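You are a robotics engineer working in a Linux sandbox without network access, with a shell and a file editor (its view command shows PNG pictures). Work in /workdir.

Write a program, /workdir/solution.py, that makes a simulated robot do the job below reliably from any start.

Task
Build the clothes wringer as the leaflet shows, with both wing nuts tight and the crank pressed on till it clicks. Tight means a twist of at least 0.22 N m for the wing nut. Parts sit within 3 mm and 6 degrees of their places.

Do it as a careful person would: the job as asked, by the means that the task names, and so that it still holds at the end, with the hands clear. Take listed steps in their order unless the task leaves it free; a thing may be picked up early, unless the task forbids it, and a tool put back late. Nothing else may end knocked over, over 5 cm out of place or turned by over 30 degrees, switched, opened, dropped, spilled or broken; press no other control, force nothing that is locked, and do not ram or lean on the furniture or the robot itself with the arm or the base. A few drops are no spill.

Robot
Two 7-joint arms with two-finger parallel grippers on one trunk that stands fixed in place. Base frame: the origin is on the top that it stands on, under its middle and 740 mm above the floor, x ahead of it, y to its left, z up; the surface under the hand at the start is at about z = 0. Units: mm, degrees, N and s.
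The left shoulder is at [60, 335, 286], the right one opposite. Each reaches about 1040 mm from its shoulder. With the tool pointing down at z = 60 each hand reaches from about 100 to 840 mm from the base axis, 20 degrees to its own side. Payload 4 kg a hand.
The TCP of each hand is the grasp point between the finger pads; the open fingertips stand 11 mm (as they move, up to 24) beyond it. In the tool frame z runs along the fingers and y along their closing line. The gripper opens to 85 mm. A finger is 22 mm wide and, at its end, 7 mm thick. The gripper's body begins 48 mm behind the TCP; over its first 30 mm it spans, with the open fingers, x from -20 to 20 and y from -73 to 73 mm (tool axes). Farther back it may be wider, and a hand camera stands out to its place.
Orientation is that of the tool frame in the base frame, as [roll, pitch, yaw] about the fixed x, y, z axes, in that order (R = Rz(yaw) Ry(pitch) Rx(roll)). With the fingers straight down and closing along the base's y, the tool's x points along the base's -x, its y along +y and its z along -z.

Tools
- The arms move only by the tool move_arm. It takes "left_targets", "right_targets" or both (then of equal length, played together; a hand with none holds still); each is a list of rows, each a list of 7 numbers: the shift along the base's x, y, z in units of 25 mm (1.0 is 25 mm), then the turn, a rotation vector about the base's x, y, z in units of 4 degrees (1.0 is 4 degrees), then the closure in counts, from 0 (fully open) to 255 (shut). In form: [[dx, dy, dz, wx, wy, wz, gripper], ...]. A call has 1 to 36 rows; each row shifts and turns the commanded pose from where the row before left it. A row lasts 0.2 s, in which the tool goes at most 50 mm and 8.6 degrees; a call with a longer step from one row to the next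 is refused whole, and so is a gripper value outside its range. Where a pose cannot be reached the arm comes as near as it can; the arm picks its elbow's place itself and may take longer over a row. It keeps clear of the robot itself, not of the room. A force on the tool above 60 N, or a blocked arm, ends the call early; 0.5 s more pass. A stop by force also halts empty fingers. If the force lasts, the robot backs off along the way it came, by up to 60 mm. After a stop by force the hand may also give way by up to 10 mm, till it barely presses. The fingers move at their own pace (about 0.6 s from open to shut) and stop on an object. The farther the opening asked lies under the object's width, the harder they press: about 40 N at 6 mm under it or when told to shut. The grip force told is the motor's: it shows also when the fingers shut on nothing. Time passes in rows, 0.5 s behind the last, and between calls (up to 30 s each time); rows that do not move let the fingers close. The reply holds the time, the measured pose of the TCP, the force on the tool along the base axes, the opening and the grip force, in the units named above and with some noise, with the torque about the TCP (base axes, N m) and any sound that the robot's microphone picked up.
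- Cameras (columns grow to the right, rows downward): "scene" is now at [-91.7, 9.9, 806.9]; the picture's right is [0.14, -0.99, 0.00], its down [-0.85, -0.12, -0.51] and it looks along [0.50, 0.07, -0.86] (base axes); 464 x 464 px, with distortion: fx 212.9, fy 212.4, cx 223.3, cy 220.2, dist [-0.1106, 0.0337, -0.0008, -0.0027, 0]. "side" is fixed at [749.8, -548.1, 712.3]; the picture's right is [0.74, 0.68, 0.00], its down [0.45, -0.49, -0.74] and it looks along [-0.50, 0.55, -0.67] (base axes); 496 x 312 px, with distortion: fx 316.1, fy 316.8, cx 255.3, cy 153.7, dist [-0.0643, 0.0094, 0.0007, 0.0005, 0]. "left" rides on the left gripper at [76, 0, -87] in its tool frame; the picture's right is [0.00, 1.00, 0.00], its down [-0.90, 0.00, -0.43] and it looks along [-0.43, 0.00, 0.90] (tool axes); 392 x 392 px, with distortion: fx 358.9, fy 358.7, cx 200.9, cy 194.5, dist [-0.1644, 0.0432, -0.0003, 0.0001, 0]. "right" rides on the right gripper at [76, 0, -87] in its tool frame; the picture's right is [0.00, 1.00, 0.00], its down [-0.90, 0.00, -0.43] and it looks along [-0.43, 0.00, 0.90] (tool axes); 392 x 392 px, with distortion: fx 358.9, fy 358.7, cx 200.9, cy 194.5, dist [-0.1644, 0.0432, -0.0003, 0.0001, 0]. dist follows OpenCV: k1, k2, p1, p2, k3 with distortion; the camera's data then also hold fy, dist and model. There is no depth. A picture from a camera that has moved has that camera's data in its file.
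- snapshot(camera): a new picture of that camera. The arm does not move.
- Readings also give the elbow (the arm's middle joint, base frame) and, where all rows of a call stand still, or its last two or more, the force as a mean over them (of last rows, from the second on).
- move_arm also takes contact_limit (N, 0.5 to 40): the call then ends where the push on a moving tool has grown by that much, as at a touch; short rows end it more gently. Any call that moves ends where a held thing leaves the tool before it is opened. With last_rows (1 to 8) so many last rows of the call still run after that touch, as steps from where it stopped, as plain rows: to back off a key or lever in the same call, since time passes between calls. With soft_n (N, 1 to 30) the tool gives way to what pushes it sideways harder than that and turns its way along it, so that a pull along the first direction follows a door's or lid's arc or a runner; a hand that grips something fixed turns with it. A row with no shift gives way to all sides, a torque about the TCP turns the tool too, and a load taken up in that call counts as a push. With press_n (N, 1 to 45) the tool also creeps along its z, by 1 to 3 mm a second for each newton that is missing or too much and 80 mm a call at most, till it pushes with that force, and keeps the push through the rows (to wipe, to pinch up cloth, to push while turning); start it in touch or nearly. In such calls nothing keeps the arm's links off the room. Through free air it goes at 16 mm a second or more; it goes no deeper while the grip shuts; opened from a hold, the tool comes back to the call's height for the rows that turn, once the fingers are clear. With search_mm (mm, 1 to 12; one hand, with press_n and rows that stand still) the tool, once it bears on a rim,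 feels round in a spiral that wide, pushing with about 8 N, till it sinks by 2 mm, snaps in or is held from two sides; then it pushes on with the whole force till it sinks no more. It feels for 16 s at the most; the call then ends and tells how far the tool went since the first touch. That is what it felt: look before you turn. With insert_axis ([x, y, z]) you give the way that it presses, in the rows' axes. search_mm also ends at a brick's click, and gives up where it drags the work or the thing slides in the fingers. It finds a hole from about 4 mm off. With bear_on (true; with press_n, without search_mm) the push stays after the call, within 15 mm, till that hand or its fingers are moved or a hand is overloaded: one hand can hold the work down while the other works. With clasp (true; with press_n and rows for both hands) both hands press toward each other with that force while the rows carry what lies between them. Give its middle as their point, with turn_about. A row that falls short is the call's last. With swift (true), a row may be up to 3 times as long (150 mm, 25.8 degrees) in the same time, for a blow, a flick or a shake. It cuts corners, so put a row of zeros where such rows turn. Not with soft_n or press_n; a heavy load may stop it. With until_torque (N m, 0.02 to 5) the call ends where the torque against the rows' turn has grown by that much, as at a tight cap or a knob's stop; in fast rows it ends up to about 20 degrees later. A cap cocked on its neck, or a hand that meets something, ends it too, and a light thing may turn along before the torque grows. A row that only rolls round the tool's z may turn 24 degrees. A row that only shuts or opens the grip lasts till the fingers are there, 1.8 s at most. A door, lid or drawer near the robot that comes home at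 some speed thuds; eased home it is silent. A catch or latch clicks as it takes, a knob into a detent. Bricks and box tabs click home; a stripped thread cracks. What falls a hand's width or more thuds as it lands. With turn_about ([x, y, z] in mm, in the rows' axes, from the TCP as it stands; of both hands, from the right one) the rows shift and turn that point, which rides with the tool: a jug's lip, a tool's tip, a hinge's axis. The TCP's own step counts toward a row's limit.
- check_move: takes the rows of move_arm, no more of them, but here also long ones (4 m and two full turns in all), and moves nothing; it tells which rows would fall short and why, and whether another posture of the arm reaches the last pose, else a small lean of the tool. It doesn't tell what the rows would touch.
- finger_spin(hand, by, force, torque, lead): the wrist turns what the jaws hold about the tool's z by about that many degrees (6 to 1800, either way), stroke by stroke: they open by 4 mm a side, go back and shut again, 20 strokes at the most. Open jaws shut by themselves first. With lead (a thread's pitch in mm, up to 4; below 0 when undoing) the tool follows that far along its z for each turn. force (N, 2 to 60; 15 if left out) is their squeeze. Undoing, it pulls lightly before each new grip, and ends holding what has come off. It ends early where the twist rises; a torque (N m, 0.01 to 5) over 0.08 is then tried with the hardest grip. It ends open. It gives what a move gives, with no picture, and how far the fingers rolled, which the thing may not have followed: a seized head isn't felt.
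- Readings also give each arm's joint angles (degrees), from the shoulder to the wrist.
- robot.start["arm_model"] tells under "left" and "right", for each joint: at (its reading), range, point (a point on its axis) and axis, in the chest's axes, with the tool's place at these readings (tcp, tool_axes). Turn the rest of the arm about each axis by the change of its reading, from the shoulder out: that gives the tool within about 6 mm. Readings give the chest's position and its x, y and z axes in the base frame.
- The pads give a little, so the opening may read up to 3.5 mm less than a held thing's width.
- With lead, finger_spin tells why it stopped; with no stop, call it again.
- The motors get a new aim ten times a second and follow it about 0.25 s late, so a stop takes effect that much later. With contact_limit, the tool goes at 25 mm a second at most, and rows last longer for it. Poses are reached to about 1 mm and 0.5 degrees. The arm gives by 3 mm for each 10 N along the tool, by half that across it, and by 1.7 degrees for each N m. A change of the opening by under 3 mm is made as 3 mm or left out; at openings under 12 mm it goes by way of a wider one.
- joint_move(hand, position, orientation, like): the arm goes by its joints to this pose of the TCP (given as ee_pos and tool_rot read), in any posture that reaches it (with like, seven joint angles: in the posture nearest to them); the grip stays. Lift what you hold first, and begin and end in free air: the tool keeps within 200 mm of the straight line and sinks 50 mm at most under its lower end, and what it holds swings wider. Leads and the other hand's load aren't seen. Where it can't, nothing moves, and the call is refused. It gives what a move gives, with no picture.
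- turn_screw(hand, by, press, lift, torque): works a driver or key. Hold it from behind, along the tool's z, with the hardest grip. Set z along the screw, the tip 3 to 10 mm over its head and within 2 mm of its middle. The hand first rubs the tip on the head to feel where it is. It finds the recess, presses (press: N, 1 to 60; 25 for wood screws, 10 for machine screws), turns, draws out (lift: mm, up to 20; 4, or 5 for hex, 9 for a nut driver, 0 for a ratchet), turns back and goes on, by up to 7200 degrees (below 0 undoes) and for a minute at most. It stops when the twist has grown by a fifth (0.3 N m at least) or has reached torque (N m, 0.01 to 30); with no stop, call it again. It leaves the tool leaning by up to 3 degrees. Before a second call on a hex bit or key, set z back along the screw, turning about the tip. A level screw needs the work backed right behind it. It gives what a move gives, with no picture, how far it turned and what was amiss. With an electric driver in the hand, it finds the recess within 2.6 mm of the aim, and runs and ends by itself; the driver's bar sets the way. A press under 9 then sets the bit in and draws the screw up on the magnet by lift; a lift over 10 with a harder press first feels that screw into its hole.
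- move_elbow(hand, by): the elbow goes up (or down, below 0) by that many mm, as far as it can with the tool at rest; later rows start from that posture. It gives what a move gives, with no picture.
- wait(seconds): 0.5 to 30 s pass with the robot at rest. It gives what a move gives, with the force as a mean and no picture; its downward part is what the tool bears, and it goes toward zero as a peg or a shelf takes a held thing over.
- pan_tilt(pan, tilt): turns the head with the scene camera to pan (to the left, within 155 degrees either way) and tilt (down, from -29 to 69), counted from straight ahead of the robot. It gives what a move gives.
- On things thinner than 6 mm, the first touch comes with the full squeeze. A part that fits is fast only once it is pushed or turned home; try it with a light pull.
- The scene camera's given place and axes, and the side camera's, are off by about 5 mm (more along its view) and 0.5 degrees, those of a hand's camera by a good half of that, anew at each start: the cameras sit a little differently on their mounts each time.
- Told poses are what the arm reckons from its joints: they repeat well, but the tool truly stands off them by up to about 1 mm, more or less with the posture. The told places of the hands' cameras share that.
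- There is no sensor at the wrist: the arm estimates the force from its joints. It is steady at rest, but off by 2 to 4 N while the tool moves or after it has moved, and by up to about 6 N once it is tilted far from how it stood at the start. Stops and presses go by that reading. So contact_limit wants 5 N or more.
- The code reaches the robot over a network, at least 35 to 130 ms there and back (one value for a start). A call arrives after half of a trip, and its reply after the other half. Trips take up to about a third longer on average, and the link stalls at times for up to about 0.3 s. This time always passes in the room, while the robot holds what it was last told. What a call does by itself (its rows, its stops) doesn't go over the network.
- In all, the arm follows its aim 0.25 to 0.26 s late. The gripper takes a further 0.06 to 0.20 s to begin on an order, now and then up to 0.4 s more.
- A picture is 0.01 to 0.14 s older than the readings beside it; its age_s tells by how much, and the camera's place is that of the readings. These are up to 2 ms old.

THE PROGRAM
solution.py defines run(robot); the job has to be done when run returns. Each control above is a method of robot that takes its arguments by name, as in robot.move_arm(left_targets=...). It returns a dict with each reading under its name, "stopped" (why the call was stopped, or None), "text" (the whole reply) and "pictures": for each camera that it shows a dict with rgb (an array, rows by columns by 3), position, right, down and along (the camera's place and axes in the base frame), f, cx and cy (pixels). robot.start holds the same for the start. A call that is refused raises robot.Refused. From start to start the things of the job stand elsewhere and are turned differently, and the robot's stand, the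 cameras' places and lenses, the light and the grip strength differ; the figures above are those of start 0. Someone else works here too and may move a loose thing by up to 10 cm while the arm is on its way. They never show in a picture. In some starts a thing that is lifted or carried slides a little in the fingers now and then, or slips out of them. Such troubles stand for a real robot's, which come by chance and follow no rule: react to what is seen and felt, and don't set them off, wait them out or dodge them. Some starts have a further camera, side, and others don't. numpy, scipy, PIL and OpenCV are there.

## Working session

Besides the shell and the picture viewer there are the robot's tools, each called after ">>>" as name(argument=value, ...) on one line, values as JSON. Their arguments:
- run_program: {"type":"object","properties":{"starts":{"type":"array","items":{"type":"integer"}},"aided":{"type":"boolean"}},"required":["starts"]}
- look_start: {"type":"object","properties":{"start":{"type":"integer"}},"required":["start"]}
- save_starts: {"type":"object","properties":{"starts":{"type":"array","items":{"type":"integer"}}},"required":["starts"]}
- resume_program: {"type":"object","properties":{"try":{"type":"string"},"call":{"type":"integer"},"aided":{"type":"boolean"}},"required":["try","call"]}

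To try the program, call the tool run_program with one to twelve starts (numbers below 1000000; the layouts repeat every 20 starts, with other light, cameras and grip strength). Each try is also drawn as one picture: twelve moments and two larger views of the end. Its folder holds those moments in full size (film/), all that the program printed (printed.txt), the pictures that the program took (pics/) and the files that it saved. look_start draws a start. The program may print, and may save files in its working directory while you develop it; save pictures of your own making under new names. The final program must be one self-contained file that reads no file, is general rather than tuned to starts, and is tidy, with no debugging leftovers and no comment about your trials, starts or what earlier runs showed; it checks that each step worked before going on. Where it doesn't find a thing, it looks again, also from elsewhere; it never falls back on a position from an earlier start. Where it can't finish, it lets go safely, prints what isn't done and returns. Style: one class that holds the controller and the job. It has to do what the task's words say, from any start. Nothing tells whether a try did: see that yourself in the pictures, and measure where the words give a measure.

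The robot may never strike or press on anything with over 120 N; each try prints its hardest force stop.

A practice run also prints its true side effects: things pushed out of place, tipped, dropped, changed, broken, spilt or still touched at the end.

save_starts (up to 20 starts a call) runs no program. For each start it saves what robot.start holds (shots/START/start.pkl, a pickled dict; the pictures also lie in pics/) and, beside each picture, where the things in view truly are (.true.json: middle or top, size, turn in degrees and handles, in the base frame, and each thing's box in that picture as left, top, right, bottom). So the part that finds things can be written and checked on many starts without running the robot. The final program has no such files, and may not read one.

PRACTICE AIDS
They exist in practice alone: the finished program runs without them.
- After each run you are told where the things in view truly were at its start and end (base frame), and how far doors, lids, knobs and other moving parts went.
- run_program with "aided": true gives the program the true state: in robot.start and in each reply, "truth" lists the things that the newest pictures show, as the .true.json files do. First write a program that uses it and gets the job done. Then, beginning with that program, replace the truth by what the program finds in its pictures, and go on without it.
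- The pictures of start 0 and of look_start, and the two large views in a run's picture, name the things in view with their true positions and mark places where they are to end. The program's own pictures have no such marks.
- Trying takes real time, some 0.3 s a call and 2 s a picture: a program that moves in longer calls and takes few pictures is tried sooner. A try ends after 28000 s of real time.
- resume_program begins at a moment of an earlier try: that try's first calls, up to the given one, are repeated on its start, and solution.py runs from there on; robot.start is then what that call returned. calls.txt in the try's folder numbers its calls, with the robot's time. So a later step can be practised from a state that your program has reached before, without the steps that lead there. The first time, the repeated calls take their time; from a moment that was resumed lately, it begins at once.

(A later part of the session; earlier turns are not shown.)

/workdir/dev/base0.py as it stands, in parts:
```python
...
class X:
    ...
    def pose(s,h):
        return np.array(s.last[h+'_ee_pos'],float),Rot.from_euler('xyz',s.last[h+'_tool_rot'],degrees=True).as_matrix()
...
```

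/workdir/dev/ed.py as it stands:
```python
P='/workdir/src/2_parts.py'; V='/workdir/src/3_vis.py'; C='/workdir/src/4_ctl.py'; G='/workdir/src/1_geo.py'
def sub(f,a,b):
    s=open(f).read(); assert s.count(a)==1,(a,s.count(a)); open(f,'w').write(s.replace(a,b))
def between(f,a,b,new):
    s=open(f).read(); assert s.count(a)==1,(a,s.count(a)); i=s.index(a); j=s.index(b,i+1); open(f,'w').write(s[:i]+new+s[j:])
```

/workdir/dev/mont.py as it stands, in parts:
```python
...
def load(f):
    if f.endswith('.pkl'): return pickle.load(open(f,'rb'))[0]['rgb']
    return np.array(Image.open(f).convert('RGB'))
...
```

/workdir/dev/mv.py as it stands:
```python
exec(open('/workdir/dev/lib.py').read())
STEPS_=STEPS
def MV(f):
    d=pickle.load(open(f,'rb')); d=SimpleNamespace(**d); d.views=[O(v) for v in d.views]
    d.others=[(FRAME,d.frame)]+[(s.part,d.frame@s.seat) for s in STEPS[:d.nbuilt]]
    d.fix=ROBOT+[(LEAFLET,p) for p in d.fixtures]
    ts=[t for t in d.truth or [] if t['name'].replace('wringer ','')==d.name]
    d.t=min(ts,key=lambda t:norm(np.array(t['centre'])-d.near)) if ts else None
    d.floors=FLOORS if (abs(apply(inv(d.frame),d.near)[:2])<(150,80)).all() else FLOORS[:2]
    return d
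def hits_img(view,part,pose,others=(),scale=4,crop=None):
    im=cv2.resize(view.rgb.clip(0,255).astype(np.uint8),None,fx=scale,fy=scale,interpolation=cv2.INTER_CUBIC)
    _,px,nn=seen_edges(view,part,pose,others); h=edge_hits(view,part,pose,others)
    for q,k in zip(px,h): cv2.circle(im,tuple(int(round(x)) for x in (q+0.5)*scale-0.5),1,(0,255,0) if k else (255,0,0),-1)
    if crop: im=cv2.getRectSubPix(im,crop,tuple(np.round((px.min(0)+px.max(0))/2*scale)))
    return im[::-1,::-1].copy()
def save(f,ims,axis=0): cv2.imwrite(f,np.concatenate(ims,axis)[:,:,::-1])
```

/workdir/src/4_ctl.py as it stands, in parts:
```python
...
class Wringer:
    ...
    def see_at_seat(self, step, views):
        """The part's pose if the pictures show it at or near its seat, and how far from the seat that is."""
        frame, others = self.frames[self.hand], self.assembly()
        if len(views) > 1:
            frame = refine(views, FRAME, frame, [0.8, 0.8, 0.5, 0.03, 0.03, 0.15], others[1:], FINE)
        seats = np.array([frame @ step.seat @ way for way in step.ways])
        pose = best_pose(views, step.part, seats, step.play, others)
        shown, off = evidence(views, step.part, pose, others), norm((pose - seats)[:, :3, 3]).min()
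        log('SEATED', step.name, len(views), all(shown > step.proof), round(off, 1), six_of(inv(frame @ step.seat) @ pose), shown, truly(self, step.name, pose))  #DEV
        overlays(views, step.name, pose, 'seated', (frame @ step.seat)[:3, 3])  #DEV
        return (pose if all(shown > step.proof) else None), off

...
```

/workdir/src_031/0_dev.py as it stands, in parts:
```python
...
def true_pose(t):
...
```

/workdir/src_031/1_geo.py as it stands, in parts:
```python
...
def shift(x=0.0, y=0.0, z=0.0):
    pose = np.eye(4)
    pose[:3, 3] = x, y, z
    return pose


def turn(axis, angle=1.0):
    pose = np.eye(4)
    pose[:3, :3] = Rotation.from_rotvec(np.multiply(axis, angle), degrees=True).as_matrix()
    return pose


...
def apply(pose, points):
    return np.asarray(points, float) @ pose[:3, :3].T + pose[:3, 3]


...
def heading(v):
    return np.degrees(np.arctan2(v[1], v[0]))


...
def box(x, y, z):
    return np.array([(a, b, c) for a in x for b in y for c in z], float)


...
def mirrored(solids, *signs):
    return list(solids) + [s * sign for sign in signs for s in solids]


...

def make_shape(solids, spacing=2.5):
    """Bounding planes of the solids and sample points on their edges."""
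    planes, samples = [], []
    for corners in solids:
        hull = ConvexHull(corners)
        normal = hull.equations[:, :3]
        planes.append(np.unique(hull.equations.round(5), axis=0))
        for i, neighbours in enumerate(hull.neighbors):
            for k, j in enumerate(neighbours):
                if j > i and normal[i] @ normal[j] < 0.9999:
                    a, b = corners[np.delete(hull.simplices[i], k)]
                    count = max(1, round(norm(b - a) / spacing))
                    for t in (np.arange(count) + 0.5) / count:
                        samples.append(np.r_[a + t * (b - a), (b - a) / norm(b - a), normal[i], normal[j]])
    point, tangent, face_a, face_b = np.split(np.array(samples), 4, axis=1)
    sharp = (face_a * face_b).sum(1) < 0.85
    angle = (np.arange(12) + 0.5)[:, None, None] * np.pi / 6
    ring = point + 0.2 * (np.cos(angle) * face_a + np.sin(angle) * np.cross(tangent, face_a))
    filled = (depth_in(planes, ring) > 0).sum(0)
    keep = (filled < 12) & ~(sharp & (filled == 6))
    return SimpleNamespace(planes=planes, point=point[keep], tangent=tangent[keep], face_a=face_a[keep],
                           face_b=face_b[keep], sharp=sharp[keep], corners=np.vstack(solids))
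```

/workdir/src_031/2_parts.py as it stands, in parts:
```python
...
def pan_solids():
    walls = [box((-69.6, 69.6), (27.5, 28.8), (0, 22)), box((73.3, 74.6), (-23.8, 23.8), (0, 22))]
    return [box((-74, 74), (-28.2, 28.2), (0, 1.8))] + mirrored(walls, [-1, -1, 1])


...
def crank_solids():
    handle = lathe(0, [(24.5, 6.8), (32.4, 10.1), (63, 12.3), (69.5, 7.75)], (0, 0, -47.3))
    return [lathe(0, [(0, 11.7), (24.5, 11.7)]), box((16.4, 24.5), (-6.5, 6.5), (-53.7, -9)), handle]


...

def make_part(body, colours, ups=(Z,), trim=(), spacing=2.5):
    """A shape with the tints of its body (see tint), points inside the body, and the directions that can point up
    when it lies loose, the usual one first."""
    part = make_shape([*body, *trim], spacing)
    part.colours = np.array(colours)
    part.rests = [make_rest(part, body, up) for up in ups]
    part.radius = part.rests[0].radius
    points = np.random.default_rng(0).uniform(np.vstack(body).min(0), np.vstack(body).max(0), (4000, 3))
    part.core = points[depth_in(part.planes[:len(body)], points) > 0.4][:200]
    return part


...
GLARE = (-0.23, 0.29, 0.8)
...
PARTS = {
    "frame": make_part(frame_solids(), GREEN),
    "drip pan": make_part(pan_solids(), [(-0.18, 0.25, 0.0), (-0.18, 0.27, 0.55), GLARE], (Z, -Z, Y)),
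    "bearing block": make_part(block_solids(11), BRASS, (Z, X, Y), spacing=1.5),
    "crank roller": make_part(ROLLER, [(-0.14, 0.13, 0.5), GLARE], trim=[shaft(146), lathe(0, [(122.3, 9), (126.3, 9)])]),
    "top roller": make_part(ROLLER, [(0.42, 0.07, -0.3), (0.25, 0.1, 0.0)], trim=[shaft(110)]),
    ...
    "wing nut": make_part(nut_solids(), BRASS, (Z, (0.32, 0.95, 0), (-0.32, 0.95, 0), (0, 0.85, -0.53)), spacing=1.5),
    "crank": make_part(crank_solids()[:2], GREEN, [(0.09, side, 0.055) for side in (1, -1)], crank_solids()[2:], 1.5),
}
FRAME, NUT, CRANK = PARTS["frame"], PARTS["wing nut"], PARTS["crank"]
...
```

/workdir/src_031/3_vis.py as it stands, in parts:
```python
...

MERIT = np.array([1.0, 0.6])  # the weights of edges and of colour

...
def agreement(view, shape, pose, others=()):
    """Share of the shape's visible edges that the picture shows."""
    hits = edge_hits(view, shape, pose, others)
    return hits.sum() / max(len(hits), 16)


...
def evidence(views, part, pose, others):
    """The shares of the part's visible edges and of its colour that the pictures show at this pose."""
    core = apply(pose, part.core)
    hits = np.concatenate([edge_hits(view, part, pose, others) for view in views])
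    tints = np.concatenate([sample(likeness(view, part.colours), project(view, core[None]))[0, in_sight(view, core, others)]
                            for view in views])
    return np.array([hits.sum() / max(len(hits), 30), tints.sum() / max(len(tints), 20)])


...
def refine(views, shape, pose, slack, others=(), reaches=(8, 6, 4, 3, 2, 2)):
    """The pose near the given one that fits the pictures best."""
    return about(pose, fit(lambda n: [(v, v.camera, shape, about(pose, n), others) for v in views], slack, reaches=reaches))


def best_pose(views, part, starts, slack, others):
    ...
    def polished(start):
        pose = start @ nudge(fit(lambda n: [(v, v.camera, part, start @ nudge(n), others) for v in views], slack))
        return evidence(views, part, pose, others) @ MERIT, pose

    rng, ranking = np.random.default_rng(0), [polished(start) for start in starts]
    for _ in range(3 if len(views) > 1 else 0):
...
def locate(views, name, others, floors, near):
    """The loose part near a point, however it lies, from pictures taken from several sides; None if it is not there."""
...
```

View /workdir/pics/a.png

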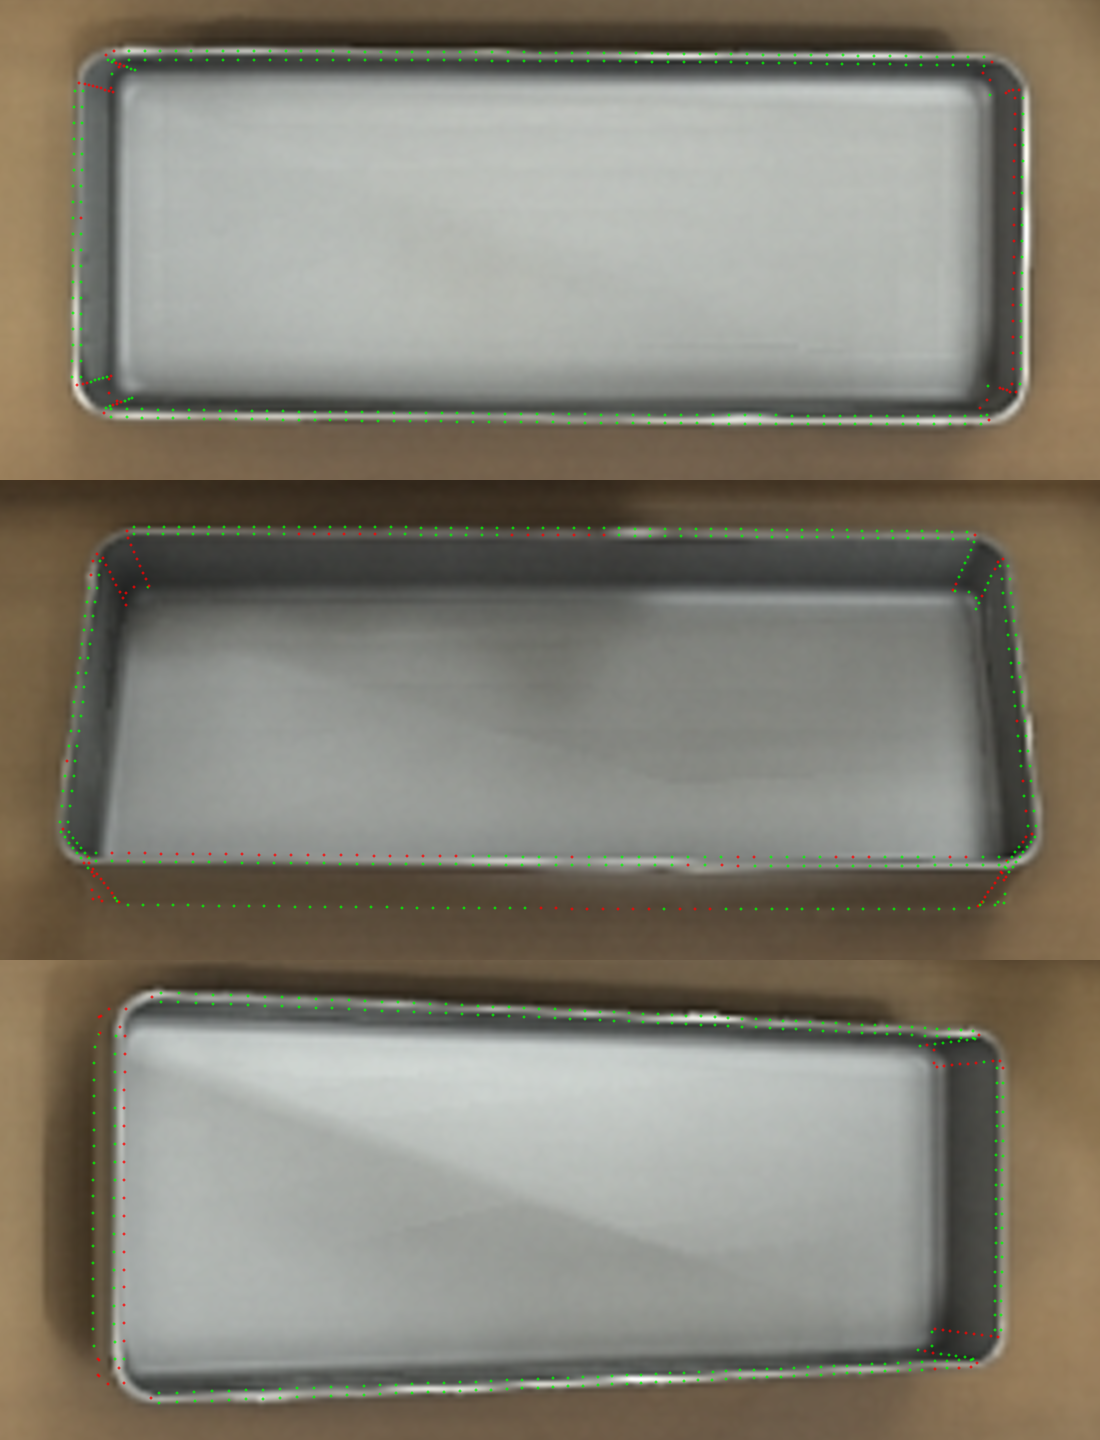

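```bash
cd /workdir && cat > dev/t2.py <<'EOF'
exec(open('/workdir/dev/mv.py').read())
def pan2():
    walls = [box((-69.6, 69.6), (27.5, 28.8), (0, 22)), box((73.3, 74.6), (-23.8, 23.8), (0, 22))]
    return [box((-73.3, 73.3), (-27.5, 27.5), (0, 1.8))] + mirrored(walls, [-1, -1, 1])
part=make_part(pan2(),PARTS['drip pan'].colours,(Z,-Z,Y))
k=abs(part.tangent[:,2])<0.5
for a in ('point','tangent','face_a','face_b','sharp'): setattr(part,a,getattr(part,a)[k])
fs=sorted(glob.glob('/workdir/runs/031_*/o*_inspect.mv'))
ims=[]
for f in fs[::3]:
    d=pickle.load(open(f,'rb'))
    if d['name']!='drip pan': continue
    d=MV(f)
    if not d.t or d.t['tilt'] not in (0,180): continue
    up=true_pose(d.t); dn=up@shift(z=22)@turn(X,180)
    r=[]
    for p in (up,dn):
        p=refine(d.views,part,p,[2,2,2,2,1,1],d.others); r.append((p,evidence(d.views,part,p,d.others)))
    print(f[14:],d.t['tilt'],'up',r[0][1],(r[0][0]-up)[:3,3],'dn',r[1][1],(r[1][0]-dn)[:3,3])
    if len(ims)<2 and d.t['tilt']==180*len(ims): ims.append(np.concatenate([hits_img(v,part,r[len(ims)][0],d.others,4,(850,420)) for v in d.views]))
save('/workdir/pics/a.png',ims,1)
EOF
python3 dev/t2.py
```

```text
031_start60/o063_inspect.mv 0 up [0.83 0.91] [ 0.81 -1.23 -0.78] dn [0.9  0.91] [ 1.25 -0.44 -0.25]
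031_start60/o202_inspect.mv 180 up [0.58 0.9 ] [ 0.29 -1.47 -2.45] dn [0.76 0.91] [-0.26 -0.63 -4.23]
031_start60/o500_inspect.mv 0 up [0.79 0.89] [ 1.15 -0.22  0.61] dn [0.89 0.91] [1.38 0.83 0.22]
031_start61/o099_inspect.mv 0 up [0.8 0.9] [ 0.34 -1.31 -0.09] dn [0.91 0.91] [ 0.19 -1.39 -2.02]
031_start61/o1088_inspect.mv 0 up [0.84 0.92] [ 0.43  0.12 -1.17] dn [0.89 0.92] [ 1.47 -0.46  0.5 ]
031_start61/o344_inspect.mv 0 up [0.81 0.91] [ 0.84 -0.3   0.  ] dn [0.86 0.89] [ 1.39 -0.03 -1.42]
031_start61/o657_inspect.mv 0 up [0.78 0.9 ] [ 0.89 -1.4   0.39] dn [0.9  0.91] [ 1.07 -1.21 -0.2 ]
031_start63/o125_inspect.mv 0 up [0.63 0.9 ] [ 0.24  0.79 -0.94] dn [0.7  0.91] [ 0.65  0.57 -1.36]
031_start63/o301_inspect.mv 0 up [0.72 0.89] [ 0.38  1.   -1.34] dn [0.81 0.9 ] [0.97 0.64 0.31]
031_start63/o509_inspect.mv 0 up [0.66 0.89] [ 0.19  0.42 -1.21] dn [0.8  0.91] [0.89 0.69 0.38]
031_start64/o162_inspect.mv 0 up [0.82 0.91] [-0.42 -0.34 -0.23] dn [0.89 0.92] [0.07 0.2  1.48]
031_start64/o317_inspect.mv 180 up [0.51 0.88] [ 0.37  0.42 -1.45] dn [0.78 0.89] [ 0.4   0.17 -2.56]
031_start64/o500_inspect.mv 180 up [0.55 0.87] [ 0.32  0.55 -1.49] dn [0.79 0.88] [ 0.23  0.33 -2.74]
031_start65/o064_inspect.mv 0 up [0.79 0.89] [-0.4  -0.02 -0.29] dn [0.91 0.9 ] [-0.1  -0.05 -1.86]
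031_start65/o220_inspect.mv 180 up [0.54 0.88] [-0.05  0.41 -2.23] dn [0.74 0.89] [-0.07 -0.62 -4.5 ]
031_start65/o365_inspect.mv 180 up [0.53 0.87] [-0.09  0.03 -2.01] dn [0.66 0.88] [-0.44 -1.17 -3.2 ]
031_start65/o545_inspect.mv 180 up [0.56 0.85] [ 0.06  0.21 -2.01] dn [0.7  0.87] [-0.04 -1.29 -3.53]
031_start67/o129_inspect.mv 0 up [0.74 0.9 ] [ 0.16 -0.44 -0.78] dn [0.75 0.9 ] [ 0.91 -1.03  0.22]
031_start67/o264_inspect.mv 180 up [0.57 0.87] [ 0.29 -0.55 -1.92] dn [0.81 0.88] [ 0.45 -0.65 -3.33]
031_start67/o698_inspect.mv 180 up [0.51 0.88] [ 0.26 -1.24 -1.36] dn [0.67 0.89] [ 0.47 -1.18 -2.4 ]
031_start67/o864_inspect.mv 180 up [0.46 0.9 ] [ 0.96 -0.17 -1.85] dn [0.84 0.92] [ 0.84 -0.9  -3.14]
031_start69/o064_inspect.mv 0 up [0.78 0.92] [0.84 0.57 2.95] dn [0.83 0.91] [ 0.5  -1.56 -1.95]
031_start69/o235_inspect.mv 0 up [0.64 0.89] [ 0.65 -0.76 -1.07] dn [0.77 0.91] [-0.88 -1.24  0.51]
031_start69/o365_inspect.mv 180 up [0.52 0.89] [-0.11 -0.52 -1.98] dn [0.75 0.92] [-0.18 -0.61 -2.94]
031_start69/o651_inspect.mv 0 up [0.73 0.88] [ 0.54 -1.14 -0.16] dn [0.76 0.9 ] [ 0.96 -0.29  0.37]
031_start70/o163_inspect.mv 0 up [0.75 0.87] [-0.13  0.13 -0.82] dn [0.83 0.89] [ 0.55  0.28 -0.91]
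031_start70/o297_inspect.mv 180 up [0.55 0.86] [ 0.85  0.5  -1.43] dn [0.78 0.88] [ 0.78 -0.08 -2.48]
031_start70/o585_inspect.mv 0 up [0.78 0.88] [ 0.48  0.28 -1.2 ] dn [0.9  0.87] [ 0.8   0.53 -0.59]
031_start71/o070_inspect.mv 0 up [0.77 0.89] [-0.   -0.12 -1.28] dn [0.83 0.9 ] [ 0.23 -0.72 -1.18]
031_start71/o206_inspect.mv 180 up [0.57 0.89] [ 0.19 -0.06 -2.1 ] dn [0.81 0.89] [ 0.11 -0.52 -3.62]
031_start71/o350_inspect.mv 180 up [0.5  0.89] [ 0.16  0.97 -2.48] dn [0.86 0.91] [ 0.18  0.53 -3.35]
031_start71/o527_inspect.mv 180 up [0.49 0.87] [ 0.57 -0.59 -1.23] dn [0.83 0.91] [ 0.37  0.38 -2.84]
031_start71/o642_inspect.mv 0 up [0.83 0.88] [-0.43 -0.66 -0.59] dn [0.9 0.9] [ 0.02 -0.52 -1.28]
031_start72/o131_inspect.mv 0 up [0.79 0.88] [-0.94  0.15 -0.98] dn [0.79 0.9 ] [-0.52  0.44 -0.93]
031_start72/o233_inspect.mv 180 up [0.54 0.88] [-0.54 -1.35 -0.76] dn [0.66 0.89] [-0.94  0.95 -2.38]
031_start72/o376_inspect.mv 0 up [0.8  0.89] [-0.32 -0.35 -0.12] dn [0.79 0.91] [-0.09  0.56  0.18]
031_start73/o125_inspect.mv 0 up [0.78 0.89] [ 0.22  0.79 -0.52] dn [0.78 0.9 ] [ 0.52  0.01 -1.15]
031_start73/o230_inspect.mv 180 up [0.51 0.87] [ 0.47  0.23 -2.27] dn [0.62 0.88] [ 0.54 -0.31 -3.06]
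031_start73/o360_inspect.mv 180 up [0.51 0.87] [ 0.75  0.88 -1.73] dn [0.7  0.88] [ 0.56  0.99 -3.65]
031_start73/o506_inspect.mv 0 up [0.85 0.91] [-0.26  0.71 -1.22] dn [0.87 0.91] [ 0.56 -0.13  0.66]
031_start73/o651_inspect.mv 0 up [0.76 0.88] [ 0.1  -0.14 -0.44] dn [0.75 0.89] [ 0.56  0.54 -0.55]
```

View /workdir/pics/a.png

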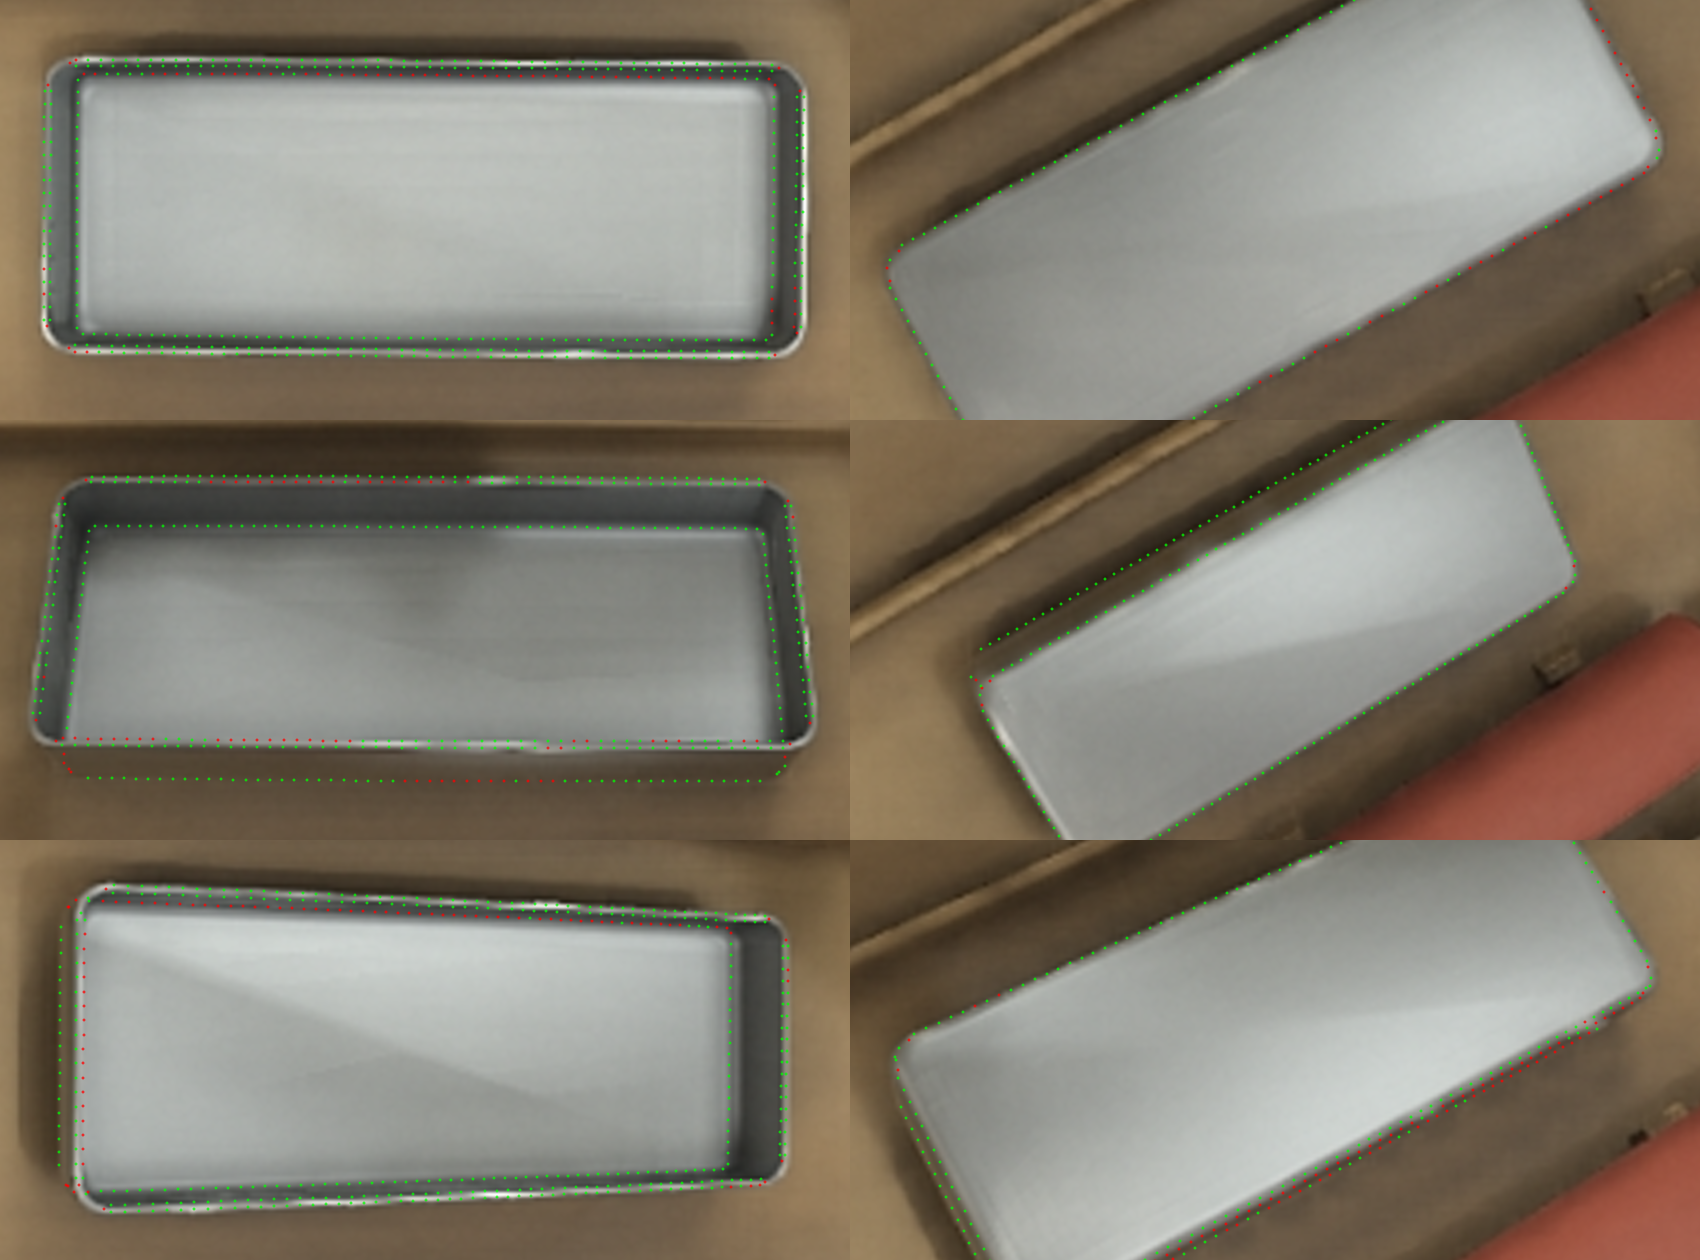

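```bash
cd /workdir && cat > dev/e1.py <<'EOF'
exec(open('/workdir/dev/ed.py').read())
sub(G,'''def make_shape(solids, spacing=2.5):
    """Bounding planes of the solids and sample points on their edges."""''','''def make_shape(solids, spacing=2.5, rounded=(0, 0, 0)):
    """Bounding planes of the solids and sample points on their edges, save those along the direction rounded."""''')
sub(G,"keep = (filled < 12) & ~(sharp & (filled == 6))","keep = (filled < 12) & ~(sharp & (filled == 6)) & (abs(tangent @ rounded) < 0.9)")
sub(P,"[box((-74, 74), (-28.2, 28.2), (0, 1.8))]","[box((-73.3, 73.3), (-27.5, 27.5), (0, 1.8))]")
sub(P,"def make_part(body, colours, ups=(Z,), trim=(), spacing=2.5):","def make_part(body, colours, ups=(Z,), trim=(), **edges):")
sub(P,"part = make_shape([*body, *trim], spacing)","part = make_shape([*body, *trim], **edges)")
sub(P,"(-0.18, 0.27, 0.55), GLARE], (Z, -Z, Y)),","(-0.18, 0.27, 0.55), GLARE], (Z, -Z, Y), rounded=Z),")
sub(P,"crank_solids()[2:], 1.5),","crank_solids()[2:],\n                       spacing=1.5),")
sub(V,'''    """The shares of the part's visible edges and of its colour that the pictures show at this pose."""''','''    """The shares of the part's visible edges and of its colour that the pictures show at this pose, and the number
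    of these edge points."""''')
sub(V,"return np.array([hits.sum() / max(len(hits), 30), tints.sum() / max(len(tints), 20)])","return np.array([hits.sum() / max(len(hits), 30), tints.sum() / max(len(tints), 20), max(len(hits), 30)])")
sub(V,"MERIT = np.array([1.0, 0.6])  # the weights of edges and of colour","MERIT = np.array([1.0, 0.6, 0.0])  # the weights of edges and of colour")
sub(V,'''        return evidence(views, part, pose, others) @ MERIT, pose

''','''        edges, colour, count = evidence(views, part, pose, others)
        return (edges - 0.5) * count / usual + MERIT[1] * colour, pose

    usual = evidence(views, part, starts[0], others)[2]
''')
sub(C,"shown, off = evidence(views, step.part, pose, others), norm","shown, off = evidence(views, step.part, pose, others)[:2], norm")
EOF
python3 dev/e1.py; cat > dev/t3.py <<'EOF'
exec(open('/workdir/dev/mv.py').read())
fs=sorted(sum([glob.glob(f'/workdir/runs/{p}_inspect.mv') for p in sys.argv[3:]],[]))
for f in fs[int(sys.argv[1])::int(sys.argv[2])]:
    d=MV(f); t0=time.time()
    th=locate(d.views,d.name,d.others+d.fix,d.floors,d.near)
    T=d.t and (d.t['centre'],d.t['yaw'],d.t['tilt'])
    if th is None: print(f[14:],d.name,None,T); continue
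    c=apply(th.pose,(th.part.corners.min(0)+th.part.corners.max(0))/2)
    print(f[18:-11],d.name,T,'err',c-T[0] if T else '','tilt',round(np.degrees(np.arccos(th.pose[2,2]))),'y',round(heading(th.pose[:3,0])),th.odd,th.shown,round(time.time()-t0),flush=True)
EOF
(OMP_NUM_THREADS=1 python3 dev/t3.py 0 10 '031_*/o*' > /tmp/a1 &  OMP_NUM_THREADS=1 python3 dev/t3.py 5 10 '031_*/o*' > /tmp/a2; wait); cat /tmp/a1 /tmp/a2
```

```text
start60/o063 drip pan ([280.0, 293.0, 15.0], 0.0, 0) err [ 0.8  -0.94 -1.33] tilt 2 y -180 True [   0.86    0.92 1414.  ] 13
start60/o562 drip pan ([281.0, 297.0, 15.0], 17.0, 0) err [-0.35  0.91 -1.46] tilt 1 y -163 False [   0.81    0.9  1414.  ] 13
start61/o312 drip pan ([291.0, 349.0, 15.0], 18.0, 0) err [ 0.95 -0.53 -0.45] tilt 2 y -161 True [   0.77    0.92 1411.  ] 13
start61/o762 drip pan ([263.0, 371.0, 39.0], 120.0, 162) err [ 0.18  0.53 -2.2 ] tilt 162 y -61 True [  0.72   0.9  702.  ] 13
start63/o339 drip pan ([282.0, 295.0, 15.0], 0.0, 0) err [-0.29 -0.33 -1.25] tilt 1 y 179 False [   0.76    0.9  1414.  ] 14
start64/o232 drip pan ([288.0, 199.0, 15.0], 18.0, 0) err [-0.47 -1.04 -1.19] tilt 1 y 18 False [   0.81    0.91 1413.  ] 14
start65/o220 drip pan ([322.0, 342.0, 15.0], 0.0, 180) err [-0.11 -0.01 -4.91] tilt 175 y 0 True [  0.7    0.89 732.  ] 12
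start67/o167 drip pan ([332.0, 243.0, 15.0], 0.0, 0) err [ 0.39 -1.47 -0.61] tilt 0 y 0 False [   0.71    0.91 1412.  ] 14
start67/o664 drip pan ([349.0, 17.0, 32.0], 85.0, 180) err [ 0.   -1.18 -2.56] tilt 178 y 86 True [  0.88   0.9  642.  ] 22
start68/o1186 leaf spring ([240.0, -25.0, 14.0], 105.0, 159) err [-0.85  0.3   0.6 ] tilt 162 y 104 True [  0.91   0.66 885.  ] 18
start68/o562 bearing block ([205.0, -280.0, 15.0], -90.0, 0) err [-1.03  0.5   0.13] tilt 1 y -90 False [  0.91   0.82 580.  ] 9
start69/o167 drip pan ([280.0, 193.0, 15.0], 0.0, 0) err [ 0.64 -0.52 -0.98] tilt 2 y 0 True [   0.72    0.88 1413.  ] 13
start69/o651 drip pan ([300.0, 198.0, 15.0], -164.0, 0) err [ 0.82 -1.04  0.14] tilt 1 y 16 False [   0.76    0.88 1413.  ] 14
start70/o482 drip pan ([331.0, 207.0, 15.0], 22.0, 180) err [-0.22  1.58 -3.8 ] tilt 179 y 22 False [  0.79   0.93 635.  ] 10
start71/o171 drip pan ([280.0, 193.0, 15.0], 0.0, 0) err [ 0.22  0.27 -0.52] tilt 1 y 180 False [   0.82    0.89 1411.  ] 14
start71/o642 drip pan ([283.0, 186.0, 15.0], -10.0, 0) err [-0.34 -0.46 -1.53] tilt 4 y -10 True [   0.87    0.88 1400.  ] 14
start72/o417 drip pan ([290.0, 282.0, 21.0], 31.0, 174) err [-0.84 -0.98 -2.89] tilt 171 y -149 True [  0.64   0.88 829.  ] 13
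start72/o904 drip pan ([314.0, 319.0, 40.0], 121.0, 162) err [-1.6   0.75 -2.91] tilt 162 y 121 True [  0.8    0.86 757.  ] 14
start73/o360 drip pan ([330.0, 343.0, 15.0], 0.0, 180) err [ 0.55  0.72 -3.85] tilt 180 y 180 False [  0.7    0.89 644.  ] 12
start60/o313 drip pan ([280.0, 315.0, 38.0], 90.0, 18) err [0.33 0.45 0.35] tilt 161 y -90 True [  0.9    0.87 680.  ] 12
start61/o1088 drip pan ([303.0, 350.0, 15.0], 21.0, 0) err [ 1.44 -0.22 -0.95] tilt 2 y -158 True [   0.84    0.92 1434.  ] 14
start61/o523 drip pan ([289.0, 348.0, 15.0], 20.0, 0) err [ 0.91 -1.02 -1.55] tilt 2 y -161 True [   0.78    0.93 1413.  ] 14
start63/o062 drip pan ([280.0, 293.0, 15.0], 0.0, 0) err [ 0.62 -0.48 -0.75] tilt 3 y -1 True [   0.76    0.9  1413.  ] 14
start63/o615 drip pan ([281.0, 315.0, 38.0], 90.0, 18) err [ 1.03 -1.03 -1.27] tilt 162 y 90 True [  0.85   0.91 600.  ] 13
start64/o562 drip pan ([238.0, 193.0, 15.0], 0.0, 180) err [-0.08  0.58 -3.08] tilt 178 y -180 True [  0.78   0.89 716.  ] 13
start65/o485 drip pan ([284.0, 343.0, 15.0], 0.0, 180) err [ 0.42 -0.16 -5.01] tilt 176 y -180 True [  0.67   0.89 581.  ] 12
start67/o378 drip pan ([314.0, 232.0, 21.0], 33.0, 6) err [ 1.71 -1.13 -1.56] tilt 172 y -147 True [  0.7   0.9 873. ] 13
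start68/o064 drip pan ([280.0, 243.0, 15.0], 0.0, 0) err [-0.15 -1.38 -1.84] tilt 3 y -180 True [   0.75    0.92 1404.  ] 13
start68/o190 bearing block None err  tilt 1 y -90 False [  0.69   0.49 595.  ] 8
start68/o854 pressure block ([394.0, -270.0, 18.0], 87.0, 0) err [-0.38 -0.55  1.29] tilt 1 y 87 False [  0.86   0.84 540.  ] 10
start69/o426 drip pan ([289.0, 193.0, 15.0], 1.0, 180) err [ 0.31 -0.03 -2.79] tilt 179 y -179 False [  0.73   0.89 661.  ] 12
start70/o234 drip pan ([288.0, 194.0, 15.0], 1.0, 180) err [ 0.13  0.27 -2.55] tilt 177 y -179 True [  0.71   0.89 660.  ] 13
start70/o716 drip pan ([310.0, 185.0, 21.0], -29.0, 6) err [ 0.82  0.19 -2.52] tilt 6 y -29 True [   0.82    0.88 1410.  ] 15
start71/o412 drip pan ([281.0, 194.0, 15.0], 0.0, 180) err [ 0.4   0.18 -2.9 ] tilt 179 y -180 False [  0.81   0.88 661.  ] 13
start72/o201 drip pan ([371.0, 292.0, 15.0], 0.0, 180) err [-1.1   0.34 -5.45] tilt 175 y 180 True [  0.79   0.9  674.  ] 13
start72/o687 drip pan ([372.0, 275.0, 22.0], -32.0, 174) err [-1.13 -0.35 -3.81] tilt 176 y -32 True [  0.71   0.91 584.  ] 12
start73/o160 drip pan ([332.0, 343.0, 15.0], 0.0, 0) err [-0.22 -0.33 -0.85] tilt 3 y 180 True [   0.79    0.91 1414.  ] 14
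start73/o604 drip pan ([346.0, 346.0, 15.0], 18.0, 0) err [ 0.27  0.03 -1.27] tilt 1 y -162 False [   0.79    0.89 1412.  ] 13
```

```bash
cd /workdir && cat > dev/t2.py <<'EOF'
exec(open('/workdir/dev/mv.py').read())
def pan(a=74.6,b=28.8,t=1.3,i=0.0,h=1.8,H=22,low=0):
    walls = [box((-a+5, a-5), (b-t, b), (low, H)), box((a-t, a), (-b+5, b-5), (low, H))]
    return make_shape([box((-a+t+i, a-t-i), (-b+t+i, b-t-i), (0, h))] + mirrored(walls, [-1, -1, 1]),rounded=Z)
D=[]
for f in sorted(glob.glob('/workdir/runs/031_*/o0*_inspect.mv')):
    d=MV(f)
    if d.name=='drip pan' and d.t and d.t['tilt']==0: D.append(d)
def ev(**k):
    s=pan(**k); r=[]
    for d in D:
        p=refine(d.views,s,true_pose(d.t),[2,2,2,3,2,1],d.others)
        r.append([np.mean([agreement(v,s,p) for v in d.views]),abs(np.degrees(p[2,1])),p[2,3]+11-4])
    print(k,np.mean(r,0),np.std(r,0),flush=True)
print(len(D))
for k in eval(sys.argv[1]): ev(**k)
EOF
export OMP_NUM_THREADS=1; (python3 dev/t2.py "[{},dict(i=0.6),dict(i=1.2),dict(t=1.8),dict(t=0.8),dict(h=1),dict(h=2.6),dict(low=2),dict(H=21),dict(H=23)]" >/tmp/a1 & python3 dev/t2.py "[dict(a=74.2),dict(a=75),dict(b=28.4),dict(b=29.2),dict(a=75,b=29.2,t=2),dict(a=75,b=29.2,t=2,i=0.5),dict(a=75,b=29,t=1.6,i=0.7,low=2)]" > /tmp/a2; wait); cat /tmp/a1 /tmp/a2
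```

```text
15
{} [ 0.77  2.09 11.19] [0.05 0.8  1.25]
{'i': 0.6} [ 0.78  1.13 11.07] [0.06 0.74 1.14]
{'i': 1.2} [ 0.78  1.49 11.92] [0.06 0.83 0.58]
{'t': 1.8} [ 0.78  1.33 11.55] [0.05 0.57 0.57]
{'t': 0.8} [ 0.83  2.53 10.46] [0.06 1.65 1.55]
{'h': 1} [ 0.77  1.96 11.27] [0.05 0.8  1.1 ]
{'h': 2.6} [ 0.77  2.14 10.99] [0.05 0.85 1.3 ]
{'low': 2} [ 0.76  1.7  11.44] [0.05 0.88 1.85]
{'H': 21} [ 0.77  2.02 11.63] [0.05 0.81 1.17]
{'H': 23} [ 0.77  2.03 10.5 ] [0.05 0.84 1.09]
15
{'a': 74.2} [ 0.76  2.16 11.5 ] [0.05 0.8  1.14]
{'a': 75} [ 0.76  1.86 10.94] [0.06 0.82 1.37]
{'b': 28.4} [ 0.76  1.88 10.91] [0.05 1.04 0.93]
{'b': 29.2} [ 0.8   2.97 10.74] [0.06 0.61 0.96]
{'a': 75, 'b': 29.2, 't': 2} [ 0.79  0.75 11.27] [0.05 0.47 0.35]
{'a': 75, 'b': 29.2, 't': 2, 'i': 0.5} [ 0.8   0.56 11.31] [0.05 0.55 0.43]
{'a': 75, 'b': 29, 't': 1.6, 'i': 0.7, 'low': 2} [ 0.78  0.92 11.16] [0.05 0.58 0.73]
```

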